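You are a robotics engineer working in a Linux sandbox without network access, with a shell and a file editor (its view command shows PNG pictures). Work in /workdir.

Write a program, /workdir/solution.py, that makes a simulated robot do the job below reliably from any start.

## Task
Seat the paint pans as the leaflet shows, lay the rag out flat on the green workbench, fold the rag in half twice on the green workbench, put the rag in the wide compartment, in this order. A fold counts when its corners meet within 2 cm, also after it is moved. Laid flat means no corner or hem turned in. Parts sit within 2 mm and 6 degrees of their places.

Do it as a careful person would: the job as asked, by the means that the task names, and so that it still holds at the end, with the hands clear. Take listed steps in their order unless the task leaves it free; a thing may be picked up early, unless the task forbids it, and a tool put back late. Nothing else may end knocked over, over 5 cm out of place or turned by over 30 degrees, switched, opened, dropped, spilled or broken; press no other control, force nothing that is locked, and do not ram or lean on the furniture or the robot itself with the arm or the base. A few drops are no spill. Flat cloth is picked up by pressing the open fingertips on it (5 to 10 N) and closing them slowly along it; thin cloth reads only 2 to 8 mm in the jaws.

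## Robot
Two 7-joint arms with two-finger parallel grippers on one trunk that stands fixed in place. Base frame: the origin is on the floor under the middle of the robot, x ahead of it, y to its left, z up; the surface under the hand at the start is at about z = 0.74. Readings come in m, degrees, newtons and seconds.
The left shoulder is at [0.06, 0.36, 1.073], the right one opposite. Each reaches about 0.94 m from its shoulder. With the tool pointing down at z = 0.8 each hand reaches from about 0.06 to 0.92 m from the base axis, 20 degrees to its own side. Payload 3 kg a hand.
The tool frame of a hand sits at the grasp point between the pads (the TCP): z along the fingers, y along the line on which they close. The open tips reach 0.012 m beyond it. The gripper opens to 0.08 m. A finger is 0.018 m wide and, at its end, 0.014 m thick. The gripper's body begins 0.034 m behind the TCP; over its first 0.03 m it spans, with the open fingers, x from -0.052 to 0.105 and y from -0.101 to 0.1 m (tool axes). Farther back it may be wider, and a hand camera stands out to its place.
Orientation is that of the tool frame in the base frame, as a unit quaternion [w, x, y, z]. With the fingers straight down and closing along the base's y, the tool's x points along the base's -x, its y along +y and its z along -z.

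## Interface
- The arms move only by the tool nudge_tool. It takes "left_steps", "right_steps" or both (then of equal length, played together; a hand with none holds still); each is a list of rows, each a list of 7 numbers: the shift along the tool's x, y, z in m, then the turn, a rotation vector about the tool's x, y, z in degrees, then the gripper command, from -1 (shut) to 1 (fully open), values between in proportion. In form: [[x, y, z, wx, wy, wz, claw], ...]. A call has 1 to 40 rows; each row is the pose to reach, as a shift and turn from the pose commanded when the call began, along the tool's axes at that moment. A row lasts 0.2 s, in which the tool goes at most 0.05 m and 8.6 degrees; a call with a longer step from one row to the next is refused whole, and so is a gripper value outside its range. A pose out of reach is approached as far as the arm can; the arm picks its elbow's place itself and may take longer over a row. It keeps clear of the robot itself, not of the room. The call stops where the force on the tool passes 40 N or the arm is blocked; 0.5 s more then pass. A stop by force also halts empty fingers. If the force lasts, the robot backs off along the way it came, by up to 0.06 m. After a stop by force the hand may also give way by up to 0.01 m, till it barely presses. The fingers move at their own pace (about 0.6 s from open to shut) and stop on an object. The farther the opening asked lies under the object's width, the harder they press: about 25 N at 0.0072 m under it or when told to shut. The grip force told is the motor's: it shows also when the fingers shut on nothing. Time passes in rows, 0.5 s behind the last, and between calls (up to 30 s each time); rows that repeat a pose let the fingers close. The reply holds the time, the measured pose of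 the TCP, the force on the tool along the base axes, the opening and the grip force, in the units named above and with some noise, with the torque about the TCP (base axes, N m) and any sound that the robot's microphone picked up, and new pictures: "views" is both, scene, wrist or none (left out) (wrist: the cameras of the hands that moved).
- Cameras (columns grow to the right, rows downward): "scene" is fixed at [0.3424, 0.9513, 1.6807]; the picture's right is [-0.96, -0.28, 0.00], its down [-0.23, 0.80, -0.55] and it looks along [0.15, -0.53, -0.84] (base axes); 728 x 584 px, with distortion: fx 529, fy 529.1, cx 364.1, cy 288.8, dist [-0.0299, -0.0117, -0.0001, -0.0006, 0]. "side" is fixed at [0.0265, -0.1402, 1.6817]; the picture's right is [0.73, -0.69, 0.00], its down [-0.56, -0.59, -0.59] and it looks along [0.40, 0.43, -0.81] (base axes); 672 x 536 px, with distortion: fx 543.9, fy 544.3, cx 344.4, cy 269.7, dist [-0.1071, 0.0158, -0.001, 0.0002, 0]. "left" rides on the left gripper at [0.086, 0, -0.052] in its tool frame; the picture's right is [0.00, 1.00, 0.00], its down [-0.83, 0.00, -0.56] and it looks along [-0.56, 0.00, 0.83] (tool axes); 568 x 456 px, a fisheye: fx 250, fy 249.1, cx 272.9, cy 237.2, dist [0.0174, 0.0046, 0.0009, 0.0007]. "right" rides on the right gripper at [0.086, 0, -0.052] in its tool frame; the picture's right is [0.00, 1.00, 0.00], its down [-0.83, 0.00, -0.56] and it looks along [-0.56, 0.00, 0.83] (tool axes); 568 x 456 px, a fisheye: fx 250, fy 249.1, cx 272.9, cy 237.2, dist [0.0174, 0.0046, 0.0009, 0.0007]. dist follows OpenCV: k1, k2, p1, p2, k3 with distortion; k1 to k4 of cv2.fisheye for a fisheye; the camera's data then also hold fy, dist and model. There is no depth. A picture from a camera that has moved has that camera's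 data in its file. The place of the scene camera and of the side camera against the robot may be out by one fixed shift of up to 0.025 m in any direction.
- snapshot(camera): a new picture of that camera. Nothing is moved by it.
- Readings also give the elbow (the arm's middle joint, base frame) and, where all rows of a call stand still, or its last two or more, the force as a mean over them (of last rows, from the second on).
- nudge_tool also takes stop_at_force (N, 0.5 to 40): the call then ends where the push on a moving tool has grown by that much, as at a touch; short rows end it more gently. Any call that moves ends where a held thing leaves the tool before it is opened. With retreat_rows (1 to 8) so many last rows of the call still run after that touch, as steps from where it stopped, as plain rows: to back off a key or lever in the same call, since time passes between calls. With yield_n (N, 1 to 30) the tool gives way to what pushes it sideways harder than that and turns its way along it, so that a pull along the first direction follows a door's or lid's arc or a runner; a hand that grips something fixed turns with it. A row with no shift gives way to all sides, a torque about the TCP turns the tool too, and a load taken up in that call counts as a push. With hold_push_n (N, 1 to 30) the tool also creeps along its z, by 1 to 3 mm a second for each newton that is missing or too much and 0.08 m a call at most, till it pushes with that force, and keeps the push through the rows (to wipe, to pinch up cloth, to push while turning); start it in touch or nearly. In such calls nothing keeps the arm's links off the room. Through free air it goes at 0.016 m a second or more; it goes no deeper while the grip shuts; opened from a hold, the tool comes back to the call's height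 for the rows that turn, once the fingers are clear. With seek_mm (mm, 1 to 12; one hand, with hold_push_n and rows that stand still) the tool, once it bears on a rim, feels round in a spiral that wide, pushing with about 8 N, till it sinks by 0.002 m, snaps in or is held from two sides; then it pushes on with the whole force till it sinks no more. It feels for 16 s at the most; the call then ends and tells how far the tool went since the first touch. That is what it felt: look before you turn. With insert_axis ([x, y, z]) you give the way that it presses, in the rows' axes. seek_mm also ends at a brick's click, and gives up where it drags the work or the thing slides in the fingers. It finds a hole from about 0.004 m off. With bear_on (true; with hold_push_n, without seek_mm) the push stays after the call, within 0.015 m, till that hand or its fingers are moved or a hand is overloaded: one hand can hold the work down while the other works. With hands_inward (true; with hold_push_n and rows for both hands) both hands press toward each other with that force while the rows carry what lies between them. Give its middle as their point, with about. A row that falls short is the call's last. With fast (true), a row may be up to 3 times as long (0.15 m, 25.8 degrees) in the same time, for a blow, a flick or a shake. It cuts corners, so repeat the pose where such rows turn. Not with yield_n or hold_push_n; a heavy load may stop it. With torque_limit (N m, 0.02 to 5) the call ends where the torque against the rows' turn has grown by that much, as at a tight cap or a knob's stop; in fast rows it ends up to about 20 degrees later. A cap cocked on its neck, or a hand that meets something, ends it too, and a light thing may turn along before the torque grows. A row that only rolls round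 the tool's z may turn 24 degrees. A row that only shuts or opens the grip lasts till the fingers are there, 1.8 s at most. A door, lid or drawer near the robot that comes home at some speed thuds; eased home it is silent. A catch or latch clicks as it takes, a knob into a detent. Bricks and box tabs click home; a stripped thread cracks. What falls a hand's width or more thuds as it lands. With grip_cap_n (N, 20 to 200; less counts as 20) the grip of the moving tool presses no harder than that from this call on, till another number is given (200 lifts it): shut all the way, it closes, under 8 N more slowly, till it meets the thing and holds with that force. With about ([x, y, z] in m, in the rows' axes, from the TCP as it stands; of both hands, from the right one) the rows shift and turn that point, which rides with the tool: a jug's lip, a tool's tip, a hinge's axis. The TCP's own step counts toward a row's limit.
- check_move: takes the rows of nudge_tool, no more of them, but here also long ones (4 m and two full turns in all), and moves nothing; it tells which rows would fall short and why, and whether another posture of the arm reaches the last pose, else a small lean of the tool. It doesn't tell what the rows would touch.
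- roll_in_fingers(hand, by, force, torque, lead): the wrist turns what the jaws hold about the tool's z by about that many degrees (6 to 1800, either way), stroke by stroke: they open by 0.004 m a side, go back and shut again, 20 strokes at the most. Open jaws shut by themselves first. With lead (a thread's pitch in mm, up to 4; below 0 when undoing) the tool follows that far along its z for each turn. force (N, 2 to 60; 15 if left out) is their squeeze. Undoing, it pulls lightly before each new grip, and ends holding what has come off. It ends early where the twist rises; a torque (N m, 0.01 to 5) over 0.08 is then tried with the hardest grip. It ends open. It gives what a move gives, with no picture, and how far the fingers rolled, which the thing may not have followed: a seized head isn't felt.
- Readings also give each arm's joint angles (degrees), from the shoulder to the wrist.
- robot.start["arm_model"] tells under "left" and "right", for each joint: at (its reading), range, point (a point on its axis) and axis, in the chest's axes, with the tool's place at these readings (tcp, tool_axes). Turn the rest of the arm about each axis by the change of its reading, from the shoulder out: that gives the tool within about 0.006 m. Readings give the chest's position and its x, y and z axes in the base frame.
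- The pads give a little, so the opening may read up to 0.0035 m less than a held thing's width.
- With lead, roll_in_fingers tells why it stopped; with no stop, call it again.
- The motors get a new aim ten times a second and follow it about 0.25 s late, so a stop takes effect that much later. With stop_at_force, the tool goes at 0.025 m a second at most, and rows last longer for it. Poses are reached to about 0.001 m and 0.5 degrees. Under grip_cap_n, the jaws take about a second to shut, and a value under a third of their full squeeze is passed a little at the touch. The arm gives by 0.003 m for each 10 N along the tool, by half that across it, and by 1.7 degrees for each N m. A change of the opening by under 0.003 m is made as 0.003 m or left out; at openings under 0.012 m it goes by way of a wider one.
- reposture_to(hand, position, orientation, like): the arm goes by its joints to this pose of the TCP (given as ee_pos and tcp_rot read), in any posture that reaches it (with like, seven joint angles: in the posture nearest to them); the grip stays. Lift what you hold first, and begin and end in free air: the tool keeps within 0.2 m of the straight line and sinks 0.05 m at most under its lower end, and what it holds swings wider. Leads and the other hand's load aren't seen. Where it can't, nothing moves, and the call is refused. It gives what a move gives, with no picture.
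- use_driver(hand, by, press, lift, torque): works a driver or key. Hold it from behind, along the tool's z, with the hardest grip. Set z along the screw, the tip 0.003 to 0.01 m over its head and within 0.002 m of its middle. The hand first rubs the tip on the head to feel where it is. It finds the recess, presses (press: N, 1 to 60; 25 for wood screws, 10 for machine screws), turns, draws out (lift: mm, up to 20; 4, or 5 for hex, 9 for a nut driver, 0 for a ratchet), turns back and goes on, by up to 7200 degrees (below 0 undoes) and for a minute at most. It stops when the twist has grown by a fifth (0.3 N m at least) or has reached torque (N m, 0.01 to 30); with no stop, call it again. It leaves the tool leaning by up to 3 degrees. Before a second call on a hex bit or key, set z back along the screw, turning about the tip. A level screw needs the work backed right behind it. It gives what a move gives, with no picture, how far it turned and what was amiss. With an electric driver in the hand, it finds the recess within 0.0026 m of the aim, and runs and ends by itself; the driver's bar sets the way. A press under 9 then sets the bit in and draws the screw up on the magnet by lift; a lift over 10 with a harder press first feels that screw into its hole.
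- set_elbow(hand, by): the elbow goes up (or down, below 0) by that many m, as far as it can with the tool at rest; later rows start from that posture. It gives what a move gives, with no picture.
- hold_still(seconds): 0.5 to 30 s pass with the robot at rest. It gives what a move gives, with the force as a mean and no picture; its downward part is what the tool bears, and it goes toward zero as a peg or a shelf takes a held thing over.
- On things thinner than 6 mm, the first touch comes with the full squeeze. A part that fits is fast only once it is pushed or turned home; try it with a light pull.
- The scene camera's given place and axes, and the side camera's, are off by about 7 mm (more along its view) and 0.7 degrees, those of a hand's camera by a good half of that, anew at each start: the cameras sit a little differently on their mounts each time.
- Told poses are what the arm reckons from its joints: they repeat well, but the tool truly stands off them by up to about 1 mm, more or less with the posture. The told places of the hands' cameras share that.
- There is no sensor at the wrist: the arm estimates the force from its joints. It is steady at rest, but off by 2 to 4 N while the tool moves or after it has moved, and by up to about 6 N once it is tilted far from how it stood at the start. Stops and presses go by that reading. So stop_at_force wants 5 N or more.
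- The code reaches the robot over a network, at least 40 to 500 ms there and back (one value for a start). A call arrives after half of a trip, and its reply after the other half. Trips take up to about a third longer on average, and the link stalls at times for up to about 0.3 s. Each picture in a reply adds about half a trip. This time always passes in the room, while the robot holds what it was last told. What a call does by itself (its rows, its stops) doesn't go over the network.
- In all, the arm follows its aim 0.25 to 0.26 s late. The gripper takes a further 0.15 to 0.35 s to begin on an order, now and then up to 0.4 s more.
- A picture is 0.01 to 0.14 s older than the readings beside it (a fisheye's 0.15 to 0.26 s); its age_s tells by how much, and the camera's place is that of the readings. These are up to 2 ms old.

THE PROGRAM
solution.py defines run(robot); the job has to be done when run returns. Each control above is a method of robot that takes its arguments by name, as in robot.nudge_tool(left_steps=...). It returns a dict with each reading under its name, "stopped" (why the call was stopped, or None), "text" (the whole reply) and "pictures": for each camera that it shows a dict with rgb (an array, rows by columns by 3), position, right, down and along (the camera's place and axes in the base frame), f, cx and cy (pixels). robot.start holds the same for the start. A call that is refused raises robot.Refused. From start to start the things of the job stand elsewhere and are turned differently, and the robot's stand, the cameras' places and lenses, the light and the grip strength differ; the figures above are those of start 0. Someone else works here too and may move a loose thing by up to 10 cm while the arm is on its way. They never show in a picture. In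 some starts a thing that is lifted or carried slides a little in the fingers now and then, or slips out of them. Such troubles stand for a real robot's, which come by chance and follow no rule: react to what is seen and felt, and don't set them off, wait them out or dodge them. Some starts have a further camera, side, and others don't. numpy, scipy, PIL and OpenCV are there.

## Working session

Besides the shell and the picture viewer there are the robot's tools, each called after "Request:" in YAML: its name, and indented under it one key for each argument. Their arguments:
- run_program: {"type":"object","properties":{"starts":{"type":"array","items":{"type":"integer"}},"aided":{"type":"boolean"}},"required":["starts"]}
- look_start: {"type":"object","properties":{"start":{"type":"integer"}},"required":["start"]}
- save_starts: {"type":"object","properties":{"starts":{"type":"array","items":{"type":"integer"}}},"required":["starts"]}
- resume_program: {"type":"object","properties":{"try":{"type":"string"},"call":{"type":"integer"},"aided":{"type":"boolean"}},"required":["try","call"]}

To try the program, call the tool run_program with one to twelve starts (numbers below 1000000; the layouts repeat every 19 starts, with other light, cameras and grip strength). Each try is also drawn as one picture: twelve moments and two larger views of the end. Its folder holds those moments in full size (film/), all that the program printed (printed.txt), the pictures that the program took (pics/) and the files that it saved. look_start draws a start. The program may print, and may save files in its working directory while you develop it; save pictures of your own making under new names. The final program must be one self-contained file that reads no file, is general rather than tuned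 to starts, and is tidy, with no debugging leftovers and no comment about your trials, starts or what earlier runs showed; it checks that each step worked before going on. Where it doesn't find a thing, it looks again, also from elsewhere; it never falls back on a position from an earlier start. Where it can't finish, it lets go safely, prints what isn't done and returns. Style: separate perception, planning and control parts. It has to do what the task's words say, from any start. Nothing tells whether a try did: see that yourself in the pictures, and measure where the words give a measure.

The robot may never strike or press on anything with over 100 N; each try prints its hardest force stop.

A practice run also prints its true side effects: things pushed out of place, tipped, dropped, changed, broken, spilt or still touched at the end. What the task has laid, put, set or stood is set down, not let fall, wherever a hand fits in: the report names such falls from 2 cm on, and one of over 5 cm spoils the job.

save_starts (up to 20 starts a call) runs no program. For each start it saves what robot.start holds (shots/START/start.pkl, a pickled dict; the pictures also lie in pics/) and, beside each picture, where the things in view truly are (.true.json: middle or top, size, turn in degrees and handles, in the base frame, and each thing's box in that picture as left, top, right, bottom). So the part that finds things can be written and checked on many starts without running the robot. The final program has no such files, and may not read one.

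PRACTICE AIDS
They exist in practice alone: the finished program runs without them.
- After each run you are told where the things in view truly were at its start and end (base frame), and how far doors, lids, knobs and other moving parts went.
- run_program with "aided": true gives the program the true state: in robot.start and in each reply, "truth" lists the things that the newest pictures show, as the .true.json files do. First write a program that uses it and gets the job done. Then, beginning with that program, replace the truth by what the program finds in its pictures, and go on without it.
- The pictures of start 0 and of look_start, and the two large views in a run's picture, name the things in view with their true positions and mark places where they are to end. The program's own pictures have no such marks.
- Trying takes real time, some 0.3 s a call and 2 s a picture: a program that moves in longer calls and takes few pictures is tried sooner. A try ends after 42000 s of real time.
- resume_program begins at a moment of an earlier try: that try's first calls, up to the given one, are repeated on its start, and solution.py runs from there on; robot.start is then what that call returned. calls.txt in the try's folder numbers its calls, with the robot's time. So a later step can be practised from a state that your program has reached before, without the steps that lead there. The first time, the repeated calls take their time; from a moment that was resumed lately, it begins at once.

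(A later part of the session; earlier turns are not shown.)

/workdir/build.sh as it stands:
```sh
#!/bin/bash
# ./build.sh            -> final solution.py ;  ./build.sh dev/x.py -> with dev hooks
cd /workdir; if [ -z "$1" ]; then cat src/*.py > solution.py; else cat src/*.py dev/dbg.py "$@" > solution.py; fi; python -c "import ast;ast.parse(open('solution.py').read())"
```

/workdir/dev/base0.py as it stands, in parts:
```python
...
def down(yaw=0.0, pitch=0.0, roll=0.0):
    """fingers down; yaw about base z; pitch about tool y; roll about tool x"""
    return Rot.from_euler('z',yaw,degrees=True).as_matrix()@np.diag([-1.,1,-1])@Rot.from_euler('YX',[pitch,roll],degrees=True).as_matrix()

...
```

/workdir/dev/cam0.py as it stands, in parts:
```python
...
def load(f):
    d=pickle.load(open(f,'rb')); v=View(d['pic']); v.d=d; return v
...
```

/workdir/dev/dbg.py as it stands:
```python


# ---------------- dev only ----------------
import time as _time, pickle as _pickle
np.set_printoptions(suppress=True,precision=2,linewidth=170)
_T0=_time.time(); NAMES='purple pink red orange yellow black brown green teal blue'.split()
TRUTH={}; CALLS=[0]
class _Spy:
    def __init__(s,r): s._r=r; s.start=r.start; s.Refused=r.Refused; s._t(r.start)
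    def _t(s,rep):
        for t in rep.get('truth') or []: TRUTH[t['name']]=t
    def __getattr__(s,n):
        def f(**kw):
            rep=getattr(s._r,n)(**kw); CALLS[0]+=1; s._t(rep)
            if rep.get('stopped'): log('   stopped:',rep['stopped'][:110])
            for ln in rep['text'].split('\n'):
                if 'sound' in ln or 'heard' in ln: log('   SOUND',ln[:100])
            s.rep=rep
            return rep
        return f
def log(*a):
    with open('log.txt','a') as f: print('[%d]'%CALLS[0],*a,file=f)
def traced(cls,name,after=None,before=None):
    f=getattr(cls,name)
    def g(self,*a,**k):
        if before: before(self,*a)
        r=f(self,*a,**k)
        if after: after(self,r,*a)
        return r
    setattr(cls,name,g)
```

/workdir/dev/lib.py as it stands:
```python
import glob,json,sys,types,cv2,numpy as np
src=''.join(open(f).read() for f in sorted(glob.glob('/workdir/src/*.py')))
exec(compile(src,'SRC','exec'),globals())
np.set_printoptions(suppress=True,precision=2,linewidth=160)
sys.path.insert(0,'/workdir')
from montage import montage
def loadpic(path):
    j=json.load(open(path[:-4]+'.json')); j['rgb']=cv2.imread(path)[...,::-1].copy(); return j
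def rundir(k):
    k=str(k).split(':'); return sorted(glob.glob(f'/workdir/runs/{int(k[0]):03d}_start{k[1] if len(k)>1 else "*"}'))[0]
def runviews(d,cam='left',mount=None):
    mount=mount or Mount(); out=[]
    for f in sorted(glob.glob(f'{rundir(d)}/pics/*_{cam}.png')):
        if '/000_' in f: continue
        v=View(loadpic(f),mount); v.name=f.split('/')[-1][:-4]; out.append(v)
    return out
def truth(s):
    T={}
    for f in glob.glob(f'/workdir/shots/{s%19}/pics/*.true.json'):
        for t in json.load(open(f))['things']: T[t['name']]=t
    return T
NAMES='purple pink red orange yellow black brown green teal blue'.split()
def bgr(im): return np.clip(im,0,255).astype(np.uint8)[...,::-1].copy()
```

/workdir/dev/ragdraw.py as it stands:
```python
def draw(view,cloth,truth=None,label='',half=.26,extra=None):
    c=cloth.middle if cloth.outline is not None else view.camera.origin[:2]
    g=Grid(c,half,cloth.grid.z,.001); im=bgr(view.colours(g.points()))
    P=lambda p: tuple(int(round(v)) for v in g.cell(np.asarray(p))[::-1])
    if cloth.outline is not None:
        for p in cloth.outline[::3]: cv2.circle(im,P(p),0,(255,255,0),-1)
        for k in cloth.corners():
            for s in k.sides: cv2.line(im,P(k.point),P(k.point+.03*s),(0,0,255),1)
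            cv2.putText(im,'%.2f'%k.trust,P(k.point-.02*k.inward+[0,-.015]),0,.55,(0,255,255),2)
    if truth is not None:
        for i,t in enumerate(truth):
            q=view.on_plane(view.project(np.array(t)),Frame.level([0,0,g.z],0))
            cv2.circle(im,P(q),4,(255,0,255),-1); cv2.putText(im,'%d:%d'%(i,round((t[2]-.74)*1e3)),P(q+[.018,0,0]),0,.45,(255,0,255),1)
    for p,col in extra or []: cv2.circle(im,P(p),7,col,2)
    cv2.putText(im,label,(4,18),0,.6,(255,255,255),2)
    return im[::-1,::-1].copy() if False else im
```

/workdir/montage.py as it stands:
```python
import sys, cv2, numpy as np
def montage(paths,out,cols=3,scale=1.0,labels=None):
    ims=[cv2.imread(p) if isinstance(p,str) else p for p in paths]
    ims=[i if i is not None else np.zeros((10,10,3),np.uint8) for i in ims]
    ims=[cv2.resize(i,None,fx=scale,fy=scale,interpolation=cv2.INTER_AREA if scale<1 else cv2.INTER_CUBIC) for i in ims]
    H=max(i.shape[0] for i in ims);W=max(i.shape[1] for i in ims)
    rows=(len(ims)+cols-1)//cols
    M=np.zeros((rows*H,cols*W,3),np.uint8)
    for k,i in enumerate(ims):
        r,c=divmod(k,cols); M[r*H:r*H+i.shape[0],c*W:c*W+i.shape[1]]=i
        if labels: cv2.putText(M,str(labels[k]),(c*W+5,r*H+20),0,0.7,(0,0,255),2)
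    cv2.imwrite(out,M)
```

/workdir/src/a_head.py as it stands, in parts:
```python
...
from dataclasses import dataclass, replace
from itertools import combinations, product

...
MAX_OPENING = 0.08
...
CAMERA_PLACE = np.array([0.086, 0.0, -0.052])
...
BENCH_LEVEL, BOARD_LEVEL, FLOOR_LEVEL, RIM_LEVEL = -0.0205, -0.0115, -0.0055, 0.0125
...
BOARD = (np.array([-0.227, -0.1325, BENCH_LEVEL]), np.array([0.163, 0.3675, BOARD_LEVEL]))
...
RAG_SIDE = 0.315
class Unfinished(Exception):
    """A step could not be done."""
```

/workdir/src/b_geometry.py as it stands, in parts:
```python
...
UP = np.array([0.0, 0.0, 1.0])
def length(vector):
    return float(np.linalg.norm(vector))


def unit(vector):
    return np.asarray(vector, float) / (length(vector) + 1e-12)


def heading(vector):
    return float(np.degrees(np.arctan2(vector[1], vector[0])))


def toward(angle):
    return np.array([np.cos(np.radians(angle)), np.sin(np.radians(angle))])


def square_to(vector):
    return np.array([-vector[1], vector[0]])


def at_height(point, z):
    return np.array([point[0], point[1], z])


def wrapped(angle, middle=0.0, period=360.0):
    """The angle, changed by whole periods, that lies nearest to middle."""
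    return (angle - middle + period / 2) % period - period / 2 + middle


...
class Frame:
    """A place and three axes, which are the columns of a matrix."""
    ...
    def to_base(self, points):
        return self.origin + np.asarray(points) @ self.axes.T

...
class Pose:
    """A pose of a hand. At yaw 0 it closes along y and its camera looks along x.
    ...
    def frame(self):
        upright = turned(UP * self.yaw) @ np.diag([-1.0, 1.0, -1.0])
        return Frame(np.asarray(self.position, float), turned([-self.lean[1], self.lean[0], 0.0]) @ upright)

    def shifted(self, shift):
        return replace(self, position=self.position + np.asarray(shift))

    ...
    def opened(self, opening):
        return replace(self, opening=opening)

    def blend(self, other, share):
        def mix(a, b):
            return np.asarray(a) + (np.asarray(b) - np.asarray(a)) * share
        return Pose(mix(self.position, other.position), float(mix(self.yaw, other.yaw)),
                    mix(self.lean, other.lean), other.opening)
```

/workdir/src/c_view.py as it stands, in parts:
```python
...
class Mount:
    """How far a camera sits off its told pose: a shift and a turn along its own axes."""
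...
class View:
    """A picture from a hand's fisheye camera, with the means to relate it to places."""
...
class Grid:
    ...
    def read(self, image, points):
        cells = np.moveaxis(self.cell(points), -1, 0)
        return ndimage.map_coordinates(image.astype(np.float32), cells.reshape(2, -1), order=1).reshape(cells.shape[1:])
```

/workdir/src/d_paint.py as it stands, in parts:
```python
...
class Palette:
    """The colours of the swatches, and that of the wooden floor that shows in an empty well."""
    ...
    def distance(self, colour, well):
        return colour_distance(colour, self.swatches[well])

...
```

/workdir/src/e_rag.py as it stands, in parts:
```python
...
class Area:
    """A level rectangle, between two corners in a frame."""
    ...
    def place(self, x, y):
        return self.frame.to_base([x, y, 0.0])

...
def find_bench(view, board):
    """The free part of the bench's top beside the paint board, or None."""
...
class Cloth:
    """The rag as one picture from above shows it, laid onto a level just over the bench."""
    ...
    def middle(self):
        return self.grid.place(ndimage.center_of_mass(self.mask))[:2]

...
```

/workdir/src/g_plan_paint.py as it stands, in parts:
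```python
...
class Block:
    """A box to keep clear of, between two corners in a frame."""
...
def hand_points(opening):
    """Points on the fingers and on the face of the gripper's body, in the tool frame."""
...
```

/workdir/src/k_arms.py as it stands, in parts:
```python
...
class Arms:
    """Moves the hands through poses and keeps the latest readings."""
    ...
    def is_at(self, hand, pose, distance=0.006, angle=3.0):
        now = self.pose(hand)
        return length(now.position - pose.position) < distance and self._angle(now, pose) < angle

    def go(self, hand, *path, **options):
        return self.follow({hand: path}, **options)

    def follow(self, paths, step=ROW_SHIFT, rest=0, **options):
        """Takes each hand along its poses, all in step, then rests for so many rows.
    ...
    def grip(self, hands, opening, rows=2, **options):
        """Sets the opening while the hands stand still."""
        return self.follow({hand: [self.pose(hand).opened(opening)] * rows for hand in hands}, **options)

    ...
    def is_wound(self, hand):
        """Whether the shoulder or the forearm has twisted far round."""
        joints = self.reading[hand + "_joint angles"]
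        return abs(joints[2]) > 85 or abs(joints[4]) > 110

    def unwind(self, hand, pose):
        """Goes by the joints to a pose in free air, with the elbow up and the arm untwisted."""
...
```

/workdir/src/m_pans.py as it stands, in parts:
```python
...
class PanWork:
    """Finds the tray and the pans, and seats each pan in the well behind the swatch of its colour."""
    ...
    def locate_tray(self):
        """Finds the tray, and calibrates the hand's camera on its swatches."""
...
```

```bash
cd /workdir; cat > src/h_plan_rag.py <<'E'


# ======================================================================================
# Planning: the rag
# ======================================================================================

# Ways of laying hanging cloth down. Each station: advance, height of the TCP over the bench, lean.
# They set out shallowly, so that the lower end is drawn along and does not tuck under.
CORNER_LAY = ((0.0, 0.39, 0), (0.08, 0.33, 0), (0.36, 0.05, 0), (0.39, 0.025, 0))
HEM_LAY = ((0.0, 0.32, 0), (0.01, 0.295, 0), (0.11, 0.26, 0), (0.21, 0.16, 0), (0.34, 0.05, 0), (0.37, 0.025, 0))


def overhead(point, height, yaw=0.0):
    """The pose whose camera looks straight down on a point, with the fingers out of the way."""
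    pose = Pose(np.zeros(3), yaw, 16 * toward(yaw), MAX_OPENING)
    return pose.shifted(point + UP * height - pose.frame.to_base(CAMERA_PLACE))


def within_reach(hand, shoulder, pose, period=360.0):
    """The pose with its yaw in the wrist's range, or None if the arm can't take it."""
    offset = (pose.position - shoulder)[:2]
    easiest = heading(offset) + (-45 if hand == "left" else 45)
    yaw = wrapped(pose.yaw, easiest, period)
    return replace(pose, yaw=yaw) if abs(yaw - easiest) < 148 and 0.3 < length(offset) < 0.8 else None


def hands_apart(poses):
    """The gap between the bodies of the two grippers."""
    left, right = poses.values()
    return min(float(Block(a.frame, (-0.052, -0.101, -0.1), (0.105, 0.101, -0.034)).distance(
        b.frame.to_base(hand_points(MAX_OPENING))).min()) for a, b in ((left, right), (right, left)))


@dataclass(frozen=True)
class Hold:
    """Both hands facing each other across a middle. At angle 0 the left one is on the +y side.

    The splay leans them apart; the lean tips both along the direction of the angle.
    """
    middle: np.ndarray
    angle: float
    half: float
    splay: float = 0.0
    lean: float = 0.0

    def poses(self, opening=None):
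        forward = toward(self.angle)
        across = square_to(forward)
        return {hand: Pose(self.middle + at_height(side * self.half * across, 0.0), self.angle - 90 * side,
                           self.lean * forward + side * self.splay * across, opening)
                for hand, side in (("left", 1), ("right", -1))}

    def at(self, z):
        return replace(self, middle=at_height(self.middle, z))

    def swung_to(self, other):
        """The holds on the way to another one, close enough to keep the hands' distance."""
        count = 1 + int(abs(other.angle - self.angle) / 12)
        return [replace(other, middle=self.middle + (other.middle - self.middle) * share,
                        angle=self.angle + (other.angle - self.angle) * share) for share in np.arange(1, count + 1) / count]

    def laying(self, stations, way, bench):
        """The holds that lay the cloth from here, forward if way is 1 and backward if it is -1."""
        return [replace(self, middle=at_height(self.middle[:2] + way * advance * toward(self.angle), bench + height),
                        lean=way * lean) for advance, height, lean in stations]


def paths_of(holds, opening=None):
    return {hand: [hold.poses(opening)[hand] for hold in holds] for hand in ("left", "right")}


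@dataclass(frozen=True)
class Pinch:
    """Where one hand or both take the rag, and on which side of them its free edge lies."""
    poses: dict
    outward: np.ndarray
    score: float


def tip_pinches(corner, shoulders, z):
    """Ways for one hand to take a corner, closing along its middle line."""
    pose = Pose(at_height(corner.point + 0.036 * corner.inward, z), heading(corner.inward) + 90, opening=0.046)
    for hand, shoulder in shoulders.items():
        reached = within_reach(hand, shoulder, pose, period=180)
        if reached is not None:
            ease = 1 - 0.1 * length((pose.position - shoulder)[:2])
            yield Pinch({hand: reached}, -corner.inward, (corner.trust + 0.02) * ease)


def hem_pose(corner, other, z):
    """The pose that takes a corner closing across the side that leads toward the other one."""
    along = max(corner.sides, key=lambda side: side @ (other.point - corner.point))
    inward = square_to(along) * np.sign(square_to(along) @ corner.inward)
    setback = max(0.022, 0.005 + 0.048 / np.tan(np.radians(np.clip(corner.angle, 45, 89))))
    return Pose(at_height(corner.point + setback * along + 0.027 * inward, z), heading(along), opening=0.042), inward


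def hem_pinch(left, right, shoulders, z):
    """The way to take two corners as the ends of one hem, or None."""
    line, span = unit(left.point - right.point), length(left.point - right.point)
    (left_pose, left_in), (right_pose, right_in) = hem_pose(left, right, z), hem_pose(right, left, z)
    angle = wrapped(heading(line) - 90)
    if not 0.17 < span < RAG_SIDE + 0.03 or abs(angle) > 100:
        return None
    poses = {hand: within_reach(hand, shoulders[hand], pose) for hand, pose in (("left", left_pose), ("right", right_pose))}
    if None in poses.values() or hands_apart(poses) < 0.015:
        return None
    askew = np.array([wrapped(left_pose.yaw - angle + 90), wrapped(right_pose.yaw - angle - 90)])
    fit = np.exp(-(askew @ askew) / 55 ** 2 - (max(0.0, RAG_SIDE - 0.012 - span) / 0.11) ** 2 - (angle / 400) ** 2)
    if left_in @ right_in < 0:
        fit *= 0.3
    return Pinch(poses, -unit(left_in + right_in), float(fit * np.sqrt((left.trust + 0.02) * (right.trust + 0.02))))


def plan_opening(cloth, shoulders, z, last_outward):
    """The pinch most likely to open the rag further: by a hem if one shows, else by a corner.

    Of like hems the one is preferred that hung free the last time, since that lands clean.
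    """
    corners = cloth.corners()
    hems = [hem_pinch(a, b, shoulders, z) for a, b in permutations(corners, 2)]
    hems = [pinch for pinch in hems if pinch is not None and pinch.score > 0.25]
    if hems:
        return max(hems, key=lambda pinch: pinch.score * (1 - 0.15 * (pinch.outward @ last_outward)))
    tips = [pinch for corner in corners for pinch in tip_pinches(corner, shoulders, z)]
    return max(tips, key=lambda pinch: pinch.score * (1 - 0.3 * (pinch.outward @ last_outward)), default=None)


def is_flat(cloth):
    """Whether the outline is the whole square, with no corner or hem turned in."""
    quad = cloth.quad()
    sides = np.linalg.norm(quad - np.roll(quad, 1, axis=0), axis=1)
    diagonals = np.linalg.norm(quad[:2] - quad[2:], axis=1)
    return sides.min() > RAG_SIDE - 0.014 and diagonals.min() > 2 ** 0.5 * RAG_SIDE - 0.016 and cloth.size > 0.93 * RAG_SIDE ** 2
E
sed -i 's/from itertools import combinations, product/from itertools import permutations, product/' src/a_head.py
cat > src/n_rag.py <<'E'


# ======================================================================================
# Control: the rag
# ======================================================================================

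class RagWork:
    """Opens the rag out on the bench, folds it twice and lays it in the wide compartment."""

    TOUCH_HEIGHT = 0.019
    LEAST_HOLD = 0.0013

    def __init__(self, arms, board):
        self.arms, self.board = arms, board
        self.bench = None
        self.spot = None

    # Moving and looking.

    def bench_place(self, from_front, height=0.0):
        """A point on the middle line of the free part of the bench."""
        return self.bench.place(self.bench.low[0] + from_front, self.bench.low[1] / 2) + UP * height

    def travel(self, goals, lowest=0.12):
        """Takes empty hands to their poses by way of a height that clears the rag."""
        paths = {}
        for hand, goal in goals.items():
            now, safe = self.arms.pose(hand), self.board.origin[2] + BENCH_LEVEL + lowest
            if self.arms.is_wound(hand):
                self.arms.unwind(hand, self.aside(hand))
                now = self.arms.pose(hand)
            paths[hand] = [now.at(max(now.position[2], safe)), goal.at(max(goal.position[2], safe)), goal]
        self.arms.follow(paths, rest=2)
        return all(self.arms.is_at(hand, goal) for hand, goal in goals.items())

    def aside(self, hand):
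        """A pose in which a hand is out of the other's way and out of its pictures."""
        side = 1 if hand == "left" else -1
        return Pose(self.board.to_base([-0.1, BOARD[0][1] - 0.25 + 0.36 * side, 0.26]), -30.0 * side)

    def view_from(self, pose):
        right = self.aside("right")
        self.travel({"left": pose} if self.arms.is_at("right", right, 0.03, 10) else {"left": pose, "right": right})
        return self.arms.look("left")

    def locate_bench(self):
        for x in (-0.08, 0.05, -0.15):
            view = self.view_from(overhead(self.board.to_base([x, BOARD[0][1] - 0.25, BENCH_LEVEL]), 0.42))
            self.bench = find_bench(view, self.board)
            if self.bench is not None:
                self.spot = self.bench_place(0.24)
                return
        raise Unfinished("the free part of the workbench was not found")

    def look(self, height=0.4):
        """Sees the whole rag from straight above."""
        elsewhere = iter((0.24, 0.42, 0.12))
        for _ in range(6):
            cloth = Cloth(self.view_from(overhead(self.spot, height)), self.bench)
            if cloth.outline is None:
                self.spot, height = self.bench_place(next(elsewhere, 0.24)), 0.44
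                continue
            offset = length(cloth.middle - self.spot[:2])
            self.spot = at_height(cloth.middle, self.bench.z)
            if offset < (0.02 if cloth.cut_off else 0.06):
                return cloth
        raise Unfinished("the rag was not found on the workbench")

    # Handling.

    def holds(self, hands):
        return all(self.arms.width(hand) > self.LEAST_HOLD for hand in hands)

    def pinch(self, poses, push=7):
        """Presses the open fingers on the cloth and shuts them. Tells whether all hands hold it."""
        arms = self.arms
        if not self.travel({hand: pose.shifted(UP * 0.07) for hand, pose in poses.items()}):
            return False
        arms.follow({hand: [pose] for hand, pose in poses.items()}, step=0.025)
        arms.grip(poses, None, rows=7, hold_push_n=push)
        arms.grip(poses, 0.0, hold_push_n=push, grip_cap_n=60)
        return self.holds(poses)

    def spread(self, hands, forward, opening):
        """Lets go on the bench so that the fingers smooth their pleat out toward the free edge."""
        arms = self.arms
        arms.grip(hands, 0.0, rows=6, hold_push_n=5)
        arms.follow({hand: [arms.pose(hand).shifted(at_height(forward * width / 2, 0.0)).opened(width)
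                            for width in np.linspace(0.012, opening, 8)] for hand in hands}, rest=2, hold_push_n=5)
        arms.follow({hand: [arms.pose(hand).shifted(UP * 0.08)] for hand in hands}, step=0.025)

    def let_go(self, hands):
        arms = self.arms
        arms.grip(hands, 0.05)
        arms.follow({hand: [arms.pose(hand).shifted(UP * 0.08)] for hand in hands}, step=0.025)

    # Opening the rag out.

    def lay_flat(self):
        outward = np.zeros(2)
        for _ in range(16):
            cloth = self.look()
            if is_flat(cloth):
                return cloth
            pinch = plan_opening(cloth, self.arms.shoulders, self.bench.z + self.TOUCH_HEIGHT, outward)
            if pinch is None:
                raise Unfinished("the rag lies out of reach")
            if not self.pinch(pinch.poses):
                self.let_go(pinch.poses)
                outward = pinch.outward
            elif len(pinch.poses) == 1:
                outward = self.lay_by_corner(pinch)
            else:
                outward = self.lay_by_hem(pinch)
        raise Unfinished("the rag does not lie flat")

    def lay_by_corner(self, pinch):
        """Hangs the rag from one hand and draws it out along the bench. Gives the way it was drawn."""
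        arms, (hand,) = self.arms, pinch.poses
        pose, start, forward = arms.pose(hand), self.bench_place(0.07), toward(self.board.yaw)
        yaw = pose.yaw + wrapped(self.board.yaw - heading(pinch.outward))
        hanging = within_reach(hand, arms.shoulders[hand], Pose(start, yaw))
        path = [Pose(at_height(start[:2] + advance * forward, start[2] + height), hanging.yaw if hanging else yaw)
                for advance, height, _ in CORNER_LAY]
        arms.go(hand, pose.shifted(UP * 0.05), pose.blend(path[0], 0.3).at(path[0].position[2]), path[0], step=0.035, rest=5)
        if self.holds([hand]):
            arms.go(hand, *path[1:], step=0.022)
        if self.holds([hand]):
            self.spread([hand], forward, 0.05)
        self.spot = self.bench_place(0.28)
        return forward

    def lay_by_hem(self, pinch):
        """Hangs the rag from both hands and draws it out, free edge first. Gives the way it was drawn."""
        arms, bench = self.arms, self.bench.z
        left, right = (arms.pose(hand).position for hand in ("left", "right"))
        taken = Hold((left + right) / 2, wrapped(heading(left - right) - 90), length((left - right)[:2]) / 2)
        way = 1 if pinch.outward @ toward(taken.angle) > 0 else -1
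        hanging = replace(taken, middle=self.bench_place(0.04 if way > 0 else 0.465, HEM_LAY[0][1]), angle=self.board.yaw)
        arms.follow({hand: [arms.pose(hand).shifted(UP * 0.05)] for hand in pinch.poses}, step=0.025)
        lifted = taken.at(bench + 0.27)
        arms.follow(paths_of([lifted] + lifted.swung_to(replace(hanging, middle=self.bench_place(0.24, 0.32)))), step=0.03)
        hanging = replace(hanging, half=self.tauten(replace(hanging, middle=self.bench_place(0.24, 0.32))))
        holds = hanging.laying(HEM_LAY, way, bench)
        arms.follow(paths_of(holds[:1]), step=0.025, rest=5)
        arms.follow(paths_of(holds[1:3]), step=0.015)
        arms.follow(paths_of(holds[3:]), step=0.02)
        self.spread(pinch.poses, way * toward(hanging.angle), 0.05)
        self.spot = self.bench_place(0.25)
        return way * toward(hanging.angle)

    def tauten(self, hold):
        """Draws the hands apart till the hem is straight. Gives half of their distance."""
        straight = RAG_SIDE / 2 - 0.022
        if hold.half > straight - 0.004:
            return hold.half
        if self.arms.follow(paths_of([replace(hold, half=straight)]), step=0.005, stop_at_force=6):
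            return straight
        return length(self.arms.pose("left").position - self.arms.pose("right").position) / 2 - 0.003
E
cat > dev/hooks_rag.py <<'E'
def _sp(p): return f"{np.round(p.position*1e3).astype(int)} y{p.yaw:.0f}"
_LOOKS=[]
def _rt():
    t=TRUTH.get('rag'); return (None,None,None) if not t else (np.array(t['own_corners']),t['lies_open'],t['top_z'])
def _meet():
    c=_rt()[0]
    return '' if c is None else 'd01 %.0f d32 %.0f d03 %.0f d12 %.0f d02 %.0f d13 %.0f'%tuple(1000*np.linalg.norm(c[i]-c[j]) for i,j in[(0,1),(3,2),(0,3),(1,2),(0,2),(1,3)])
_ci=Cloth.__init__
def _cinit(s,view,*a,**k): _ci(s,view,*a,**k); s.view=view
Cloth.__init__=_cinit
def _save(s,c,tag):
    v=c.view; _LOOKS.append(dict(rgb=v.rgb.astype(np.uint8),told=(v.told.origin,v.told.axes),focal=v.focal,middle=v.middle,lens=v.lens,err=v.mount.error,
      bench=(s.bench.frame.origin,s.bench.frame.axes,s.bench.low,s.bench.high),truth=_rt(),call=CALLS[0],tag=tag,pinch=[]))
    _pickle.dump(_LOOKS,open('looks.pkl','wb'))
def _lk(s,c,*a):
    _save(s,c,'look'); q=c.quad(); t=_rt()
    log('look',len(_LOOKS)-1,'size %.2f'%(c.size/.315**2),'sides',np.round(np.linalg.norm(q-np.roll(q,1,0),axis=1)*1e3).astype(int),'cut' if c.cut_off else '','open',t[1],t[2],_meet() if t[1] and (t[1]>.85 or c.size/.315**2<.56) and 'FOLD' in globals() else '','t',s.arms.reading['clock'])
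traced(RagWork,'look',_lk)
def _pb(s,poses,*a):
    c=_rt()[0]; s._d=''
    if _LOOKS: _LOOKS[-1]['pinch']=[p.position for p in poses.values()]; _pickle.dump(_LOOKS,open('looks.pkl','wb'))
    if c is not None:
        for p in poses.values():
            d=np.linalg.norm(c[:,:2]-p.position[:2],axis=1); s._d+=' c%d@%.0f'%(d.argmin(),d.min()*1e3)
traced(RagWork,'pinch',lambda s,r,poses,*a: log('  pinch',r,*[f"{h[0]} {_sp(p)} w{s.arms.width(h)*1e3:.1f} z{s.arms.pose(h).position[2]*1e3:.0f}" for h,p in poses.items()],s._d),_pb)
traced(RagWork,'tauten',lambda s,r,h: log('  taut %.0f->%.0f'%(h.half*2e3,r*2e3),'w',s.arms.width('left'),s.arms.width('right')))
traced(RagWork,'spread',None,lambda s,hands,*a: log('  spread w',[s.arms.width(h) for h in hands]))
traced(RagWork,'travel',lambda s,r,g,*a: r or log('TRAVEL FAILED',[(h,_sp(p),_sp(s.arms.pose(h))) for h,p in g.items()]))
traced(RagWork,'locate_bench',lambda s,r: log('bench',s.bench.place(*s.bench.low),s.bench.place(*s.bench.high)))
traced(Arms,'unwind',lambda s,r,h,p: log('UNWIND',h,s.reading[h+'_joint angles']))
def _setup(robot):
    robot=_Spy(robot); arms=Arms(robot); w=PanWork(arms,'left')
    arms.go('right',Pose(np.array([.45,-.2,1.02]),0.)); w.locate_tray()
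    r=RagWork(arms,w.board); r.locate_bench(); return arms,w,r
E
cat > dev/r1.py <<'E'
def run(robot):
    arms,w,r=_setup(robot)
    try: r.lay_flat()
    except Unfinished as e: print(e)
    log('done',arms.reading['clock'],'real %.0f'%(_time.time()-_T0))
E
sed -i 's/for _ in range(16):/for _ in range(8):/' src/n_rag.py
./build.sh dev/hooks_rag.py dev/r1.py
```

```text
(no output)
```

Request:
run_program:
  starts: [1,8,14]
  aided: true

```text
start 1: the program ran to its end; ended at 324 s after 132 calls; force stops 0; side effects: none; picture: runs/025_start1/film.png
truly, at the start (base frame, m): yellow paint pan middle [0.408, 0.63, 0.756], turned 1.0 degrees; orange paint pan middle [0.33, 0.54, 0.756], turned 36.0 degrees; red paint pan middle [0.408, 0.466, 0.756], turned 0.0 degrees; pink paint pan middle [0.315, 0.387, 0.755], turned 90.0 degrees; purple paint pan middle [0.321, 0.699, 0.756], turned -43.0 degrees; blue paint pan middle [0.408, 0.384, 0.756], turned 3.0 degrees; teal paint pan middle [0.408, 0.548, 0.756], turned -3.0 degrees; green paint pan middle [0.345, 0.466, 0.756], turned -1.0 degrees; brown paint pan middle [0.345, 0.63, 0.756], turned 0.0 degrees; black paint pan middle [0.377, 0.76, 0.756], turned 108.0 degrees; rag middle [0.515, 0.011, 0.767], its own corners [[0.563, 0.024, 0.741], [0.497, 0.104, 0.741], [0.566, 0.063, 0.797], [0.497, -0.11, 0.741]], 21% lying open; green workbench top [0.707, 0.518, 0.74], turned 90.0 degrees; wide compartment top [0.577, 0.641, 0.755], turned 90.0 degrees; paint board middle [0.515, 0.548, 0.75], turned -90.0 degrees; sketch box middle [0.577, 0.548, 0.761], turned -90.0 degrees
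truly, at the end (base frame, m): yellow paint pan middle [0.408, 0.63, 0.756], turned 1.0 degrees; orange paint pan middle [0.33, 0.54, 0.756], turned 36.0 degrees; red paint pan middle [0.408, 0.466, 0.756], turned 0.0 degrees; pink paint pan middle [0.315, 0.387, 0.755], turned 90.0 degrees; purple paint pan middle [0.321, 0.699, 0.756], turned -43.0 degrees; blue paint pan middle [0.408, 0.384, 0.756], turned 3.0 degrees; teal paint pan middle [0.408, 0.548, 0.756], turned -3.0 degrees; green paint pan middle [0.345, 0.466, 0.756], turned -1.0 degrees; brown paint pan middle [0.345, 0.63, 0.756], turned 0.0 degrees; black paint pan middle [0.377, 0.76, 0.756], turned 108.0 degrees; rag middle [0.59, 0.049, 0.742], its own corners [[0.436, -0.11, 0.741], [0.747, -0.1, 0.75], [0.689, 0.201, 0.741], [0.437, 0.202, 0.745]], 94% lying open; green workbench top [0.707, 0.518, 0.74], turned 90.0 degrees; wide compartment top [0.577, 0.641, 0.755], turned 90.0 degrees; blue t-shirt middle [0.765, -0.329, 0.735], its own corners (two of the hem, then the upper outer ends) [[0.77, -0.248, 0.702], [0.788, -0.324, 0.701], [0.667, -0.345, 0.701], [0.838, -0.268, 0.703]], the middle of its top edge [0.712, -0.421, 0.702], 17% lying open; paint leaflet middle [0.828, 0.502, 0.873], turned -92.0 degrees; sketch box middle [0.577, 0.548, 0.761], turned -90.0 degrees
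the rag does not lie flat

start 8: the program ran to its end; ended at 224 s after 91 calls; force stops 1, the hardest at 51 N; side effects: none; picture: runs/025_start8/film.png
truly, at the start (base frame, m): yellow paint pan middle [0.36, 0.608, 0.756], turned 86.0 degrees; orange paint pan middle [0.295, 0.498, 0.756], turned 3.0 degrees; red paint pan middle [0.358, 0.416, 0.756], turned 0.0 degrees; pink paint pan middle [0.295, 0.334, 0.756], turned 2.0 degrees; purple paint pan middle [0.261, 0.642, 0.754], turned 108.0 degrees; blue paint pan middle [0.358, 0.334, 0.756], turned 3.0 degrees; teal paint pan middle [0.362, 0.481, 0.756], turned 106.0 degrees; green paint pan middle [0.273, 0.419, 0.756], turned 75.0 degrees; brown paint pan middle [0.272, 0.567, 0.756], turned -100.0 degrees; black paint pan middle [0.294, 0.709, 0.756], turned -126.0 degrees; rag middle [0.52, -0.003, 0.766], its own corners [[0.584, 0.018, 0.749], [0.508, 0.092, 0.75], [0.579, 0.038, 0.804], [0.539, -0.109, 0.741]], 20% lying open; green workbench top [0.657, 0.468, 0.74], turned 90.0 degrees; wide compartment top [0.527, 0.591, 0.755], turned 90.0 degrees
truly, at the end (base frame, m): yellow paint pan middle [0.36, 0.608, 0.756], turned 86.0 degrees; orange paint pan middle [0.295, 0.498, 0.756], turned 3.0 degrees; red paint pan middle [0.358, 0.416, 0.756], turned 0.0 degrees; pink paint pan middle [0.295, 0.334, 0.756], turned 2.0 degrees; purple paint pan middle [0.261, 0.642, 0.754], turned 108.0 degrees; blue paint pan middle [0.358, 0.334, 0.756], turned 3.0 degrees; teal paint pan middle [0.362, 0.481, 0.756], turned 106.0 degrees; green paint pan middle [0.273, 0.419, 0.756], turned 75.0 degrees; brown paint pan middle [0.272, 0.567, 0.756], turned -100.0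 degrees; black paint pan middle [0.294, 0.709, 0.756], turned -126.0 degrees; rag middle [0.336, -0.005, 0.758], its own corners [[0.394, 0.058, 0.741], [0.338, -0.039, 0.744], [0.345, 0.052, 0.741], [0.327, 0.031, 0.767]], 18% lying open; green workbench top [0.657, 0.468, 0.74], turned 90.0 degrees; wide compartment top [0.527, 0.591, 0.755], turned 90.0 degrees
the rag does not lie flat

start 14: the program ran to its end; ended at 326 s after 117 calls; force stops 5, the hardest at 58 N; side effects: none; picture: runs/025_start14/film.png
truly, at the start (base frame, m): yellow paint pan middle [0.351, 0.71, 0.756], turned 91.0 degrees; orange paint pan middle [0.293, 0.787, 0.756], turned -102.0 degrees; red paint pan middle [0.358, 0.577, 0.756], turned 90.0 degrees; pink paint pan middle [0.295, 0.484, 0.756], turned 2.0 degrees; purple paint pan middle [0.259, 0.86, 0.753], turned 108.0 degrees; blue paint pan middle [0.358, 0.484, 0.756], turned 3.0 degrees; teal paint pan middle [0.358, 0.648, 0.756], turned -3.0 degrees; green paint pan middle [0.258, 0.567, 0.753], turned 57.0 degrees; brown paint pan middle [0.295, 0.73, 0.756], turned 0.0 degrees; black paint pan middle [0.368, 0.83, 0.756], turned 96.0 degrees; rag middle [0.469, 0.101, 0.763], its own corners [[0.512, 0.124, 0.741], [0.423, 0.209, 0.752], [0.482, 0.105, 0.788], [0.483, -0.026, 0.741]], 25% lying open; green workbench top [0.657, 0.618, 0.74], turned 90.0 degrees; wide compartment top [0.527, 0.742, 0.755], turned 90.0 degrees; paint board middle [0.465, 0.648, 0.75], turned -90.0 degrees; sketch box middle [0.527, 0.648, 0.761], turned -90.0 degrees
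truly, at the end (base frame, m): yellow paint pan middle [0.351, 0.71, 0.756], turned 91.0 degrees; orange paint pan middle [0.293, 0.787, 0.756], turned -102.0 degrees; red paint pan middle [0.358, 0.577, 0.756], turned 90.0 degrees; pink paint pan middle [0.295, 0.484, 0.756], turned 2.0 degrees; purple paint pan middle [0.259, 0.86, 0.753], turned 108.0 degrees; blue paint pan middle [0.358, 0.484, 0.756], turned 3.0 degrees; teal paint pan middle [0.358, 0.648, 0.756], turned -3.0 degrees; green paint pan middle [0.258, 0.567, 0.753], turned 57.0 degrees; brown paint pan middle [0.295, 0.73, 0.756], turned 0.0 degrees; black paint pan middle [0.368, 0.83, 0.756], turned 96.0 degrees; rag middle [0.555, 0.16, 0.749], its own corners [[0.509, 0.154, 0.741], [0.354, 0.197, 0.75], [0.584, 0.111, 0.741], [0.669, 0.175, 0.745]], 56% lying open; green workbench top [0.657, 0.618, 0.74], turned 90.0 degrees; wide compartment top [0.527, 0.742, 0.755], turned 90.0 degrees; blue t-shirt middle [0.715, -0.229, 0.735], its own corners (two of the hem, then the upper outer ends) [[0.72, -0.148, 0.702], [0.738, -0.224, 0.701], [0.617, -0.245, 0.701], [0.788, -0.168, 0.703]], the middle of its top edge [0.662, -0.32, 0.702], 17% lying open; paint leaflet middle [0.798, 0.593, 0.873], turned -89.0 degrees
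the rag does not lie flat
```

```bash
cd /workdir; cat >> dev/ragdraw.py <<'E'
import pickle
def looks(run):
    out=[]
    for L in pickle.load(open(rundir(run)+'/looks.pkl','rb')):
        v=View.__new__(View); v.rgb=L['rgb'].astype(np.float32); v.told=Frame(*L['told']); v.focal=L['focal']; v.middle=L['middle']; v.lens=L['lens']; v.mount=Mount(); v.mount.error=L['err']
        b=L['bench']; L['view']=v; L['area']=Area(Frame(b[0],b[1]),b[2],b[3]); out.append(L)
    return out
E
cat > looks.py <<'E'
# looks.py cols scale RUN:START[/a-b] ...
exec(open('/workdir/dev/lib.py').read()); exec(open('/workdir/dev/ragdraw.py').read())
ims=[]
for r in sys.argv[3:]:
    r,_,sel=r.partition('/'); Ls=list(enumerate(looks(r)))
    if sel:
        idx=[]
        for part in sel.split(','):
            a,_,b=part.partition('-'); idx+=list(range(int(a),int(b or a)+1))
        Ls=[x for x in Ls if x[0] in idx]
    for i,L in Ls:
        c=Cloth(L['view'],L['area']); ims.append(draw(L['view'],c,L['truth'][0],f"{r}/{i} {L['truth'][1]}",half=.23,extra=[(p,(255,0,0)) for p in L['pinch']]))
montage(ims,'v/a.png',int(sys.argv[1]),float(sys.argv[2]))
E
for s in 1 8 14; do echo == $s; cut -c1-170 runs/025_start$s/log.txt; done; python looks.py 6 0.68 25:1 25:8 25:14
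```

```text
== 1
[13] bench [ 0.29 -0.19  0.74] [1.1  0.3  0.74]
[15] look 0 size 0.21 sides [188  86 178  85]  open 0.21 0.803  t 26.8
[19]   pinch True r [502 -76 759] y69 w3.4 z754  c3@34
[21]   spread w [0.0029]
[28] look 1 size 0.20 sides [143 150 122 126]  open 0.2 0.819  t 52.5
[32]   pinch True l [416 123 759] y-3 w5.7 z756  c1@27
[34]   spread w [0.0029]
[41] look 2 size 0.42 sides [140 268  88 265]  open 0.42 0.781  t 88.0
[45]   pinch True l [542 139 759] y-103 w4.2 z755 r [619 -30 759] y105 w3.6 z754  c2@81 c0@33
[48]   taut 185->271 w 0.004 0.0023
[51]   spread w [0.004, 0.0023]
[58] look 3 size 0.45 sides [177 330 245 151]  open 0.45 0.771  t 132.5
[62]   pinch True l [364 192 759] y-16 w1.9 z756 r [541  40 759] y132 w2.7 z755  c2@90 c1@24
[65]   taut 234->271 w 0.0015 0.0027
[68]   spread w [0.0015, 0.0027]
[75] look 4 size 0.69 sides [300 294 303 144]  open 0.69 0.762  t 172.4
[79]   pinch True l [595 200 759] y-138 w4.6 z754 r [493 -22 759] y69 w3.4 z754  c3@38 c0@36
[82]    stopped: stopped in row 3 (left hand): the force on the tool changed by as much as was asked; the commanded pose now li
[82]   taut 243->249 w 0.0027 0.0023
[85]   spread w [0.0027, 0.0023]
[90] look 5 size 0.86 sides [264 292 272 309]  open 0.85 0.765  t 213.9
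[94]   pinch True l [586 223 759] y-84 w2.3 z754 r [601 -35 759] y86 w3.6 z754  c2@36 c1@23
[97]    stopped: stopped in row 2 (left hand): the force on the tool changed by as much as was asked; the commanded pose now li
[97]   taut 258->261 w 0.0023 0.0027
[100]   spread w [0.0023, 0.0027]
[105] look 6 size 0.92 sides [304 311 300 291]  open 0.92 0.769  t 253.3
[109]   pinch True l [467 155 759] y-86 w2.3 z754 r [ 483 -111  759] y96 w2.3 z754  c3@37 c0@35
[111]   taut 267->267 w 0.0023 0.0023
[114]   spread w [0.0023, 0.0023]
[119] look 7 size 0.93 sides [308 309 301 284]  open 0.91 0.758  t 288.0
[123]   pinch True l [617 187 759] y-87 w2.3 z754 r [613 -74 759] y89 w5.3 z754  c2@35 c1@20
[126]   taut 260->271 w 0.0023 0.0023
[129]   spread w [0.0023, 0.0023]
[132] done 324.2 real 768
== 8
[13] bench [ 0.23 -0.24  0.74] [1.05 0.25 0.74]
[15] look 0 size 0.21 sides [206  50 184 100]  open 0.2 0.809  t 30.4
[20]   pinch True l [531  62 759] y-155 w6.4 z757  c1@38
[22]   spread w [0.0038]
[30] look 1 size 0.37 sides [158 242  94 278]  open 0.36 0.776  t 76.8
[34]   pinch True l [455  97 759] y-121 w2.9 z754  c3@33
[36]   spread w [0.0029]
[42] look 2 size 0.58 sides [318 125 342 160]  open 0.57 0.775  t 116.2
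[46]   pinch True r [345 -37 759] y99 w2.6 z754  c1@35
[49]   spread w [0.0026]
[54] UNWIND right [0.5, -35.1, -0.8, 160.0, -0.5, 55.0, -29.7]
[58] look 3 size 0.25 sides [182 171 107 138]  open 0.26 0.804  t 153.1
[62]   pinch True r [323  -2 759] y57 w2.6 z756  c3@20
[64]    stopped: stopped in row 3 (left hand): the force on the tool passed its limit at 51 N (the readings are from after the 
[64]   spread w [0.0026]
[68] TRAVEL FAILED [('left', '[ 583    2 1066] y0', '[ 575   -2 1074] y-0'), ('right', '[ 397 -361 1020] y30', '[ 398 -365 1016] y30')]
[71] look 4 size 0.17 sides [125 101 151  86]  open 0.18 0.804  t 186.1
[72] TRAVEL FAILED [('right', '[362 -53 829] y55', '[ 372 -143  906] y47')]
[72]   pinch False r [362 -53 759] y55 w45.4 z906  c1@28
[76] UNWIND left [0.4, -34.8, -0.3, 159.7, 0.0, 55.1, -29.9]
[78] look 5 size 0.17 sides [123 100 151  87]  open 0.18 0.804  t 201.3
[79] TRAVEL FAILED [('right', '[362 -54 829] y53', '[ 372 -137  903] y47')]
[79]   pinch False r [362 -54 759] y53 w45.4 z903  c1@28
[83] look 6 size 0.17 sides [125 100 150  87]  open 0.18 0.804  t 209.9
[84] TRAVEL FAILED [('right', '[361 -54 829] y53', '[ 369 -132  901] y47')]
[84]   pinch False r [361 -54 759] y53 w45.4 z901  c1@28
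[88] look 7 size 0.17 sides [125  99 153  86]  open 0.18 0.804  t 218.5
[89] TRAVEL FAILED [('right', '[360 -56 829] y51', '[ 370 -131  902] y46')]
[89]   pinch False r [360 -56 759] y51 w45.4 z902  c1@28
[91] done 224.2 real 461
== 14
[13] bench [ 0.24 -0.1   0.74] [1.05 0.4  0.74]
[17] look 0 size 0.25 sides [162 136 178 121]  open 0.25 0.799  t 31.6
[21]   pinch True l [446 183 759] y-137 w2.5 z758  c1@35
[23]   spread w [0.0025]
[28] UNWIND left [-22.5, -28.3, -1.1, 154.9, -0.6, 53.2, -53.0]
[30] look 1 size 0.51 sides [105 371  52 326]  open 0.5 0.776  t 70.4
[33]    stopped: stopped in row 7 (left hand): the force on the tool passed its limit at 49 N (the readings are from after the 
[34]   pinch True l [327 156 759] y-92 w2.5 z755  c3@39
[37]   spread w [0.0025]
[42] UNWIND left [-22.6, -28.2, -0.9, 154.8, -0.5, 53.1, -53.0]
[44] look 2 size 0.53 sides [353  82 337 118]  open 0.53 0.775  t 109.6
[48]    stopped: stopped in row 1 (left hand): the force on the tool passed its limit at 48 N (the readings are from after the 
[48]   pinch True l [311 133 759] y-93 w20.1 z754  c1@35
[53] look 3 size 0.53 sides [346  67 344 122]  open 0.53 0.775  t 136.6
[56]    stopped: stopped in row 6 (left hand): the force on the tool passed its limit at 58 N (the readings are from after the 
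[57]    stopped: stopped in row 1 (left hand): the force on the tool passed its limit at 47 N (the readings are from after the 
[57]   pinch True l [314 131 759] y-96 w16.1 z755  c1@39
[60]   spread w [0.0022]
[65] UNWIND left [-22.3, -28.1, -1.3, 154.7, -0.7, 53.3, -52.9]
[67] look 4 size 0.59 sides [130 351  78 314]  open 0.59 0.774  t 174.7
[71]   pinch True l [333 158 759] y-112 w2.2 z755  c3@16
[74]   spread w [0.0022]
[79] UNWIND left [-22.2, -28.1, -1.2, 154.6, -0.7, 53.6, -52.9]
[81] look 5 size 0.53 sides [ 62 360 107 326]  open 0.53 0.773  t 215.4
[84]    stopped: stopped in row 5 (left hand): the force on the tool passed its limit at 52 N (the readings are from after the 
[85]   pinch True l [328 161 759] y-91 w2.5 z755  c1@37
[88]   spread w [0.0025]
[93] UNWIND left [-22.4, -28.2, -1.2, 154.7, -0.6, 53.4, -52.8]
[95] look 6 size 0.60 sides [152 333  88 294]  open 0.59 0.777  t 256.0
[99]   pinch True l [360  87 759] y-39 w2.8 z755  c3@21
[101]   spread w [0.0025]
[106] UNWIND left [-22.9, -28.0, -0.7, 154.7, -0.6, 53.4, -53.1]
[108] look 7 size 0.45 sides [305 185 249 109]  open 0.44 0.781  t 295.8
[112]   pinch True l [693 117 759] y-136 w2.5 z755  c3@8
[114]   spread w [0.0025]
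[117] done 325.8 real 650
```

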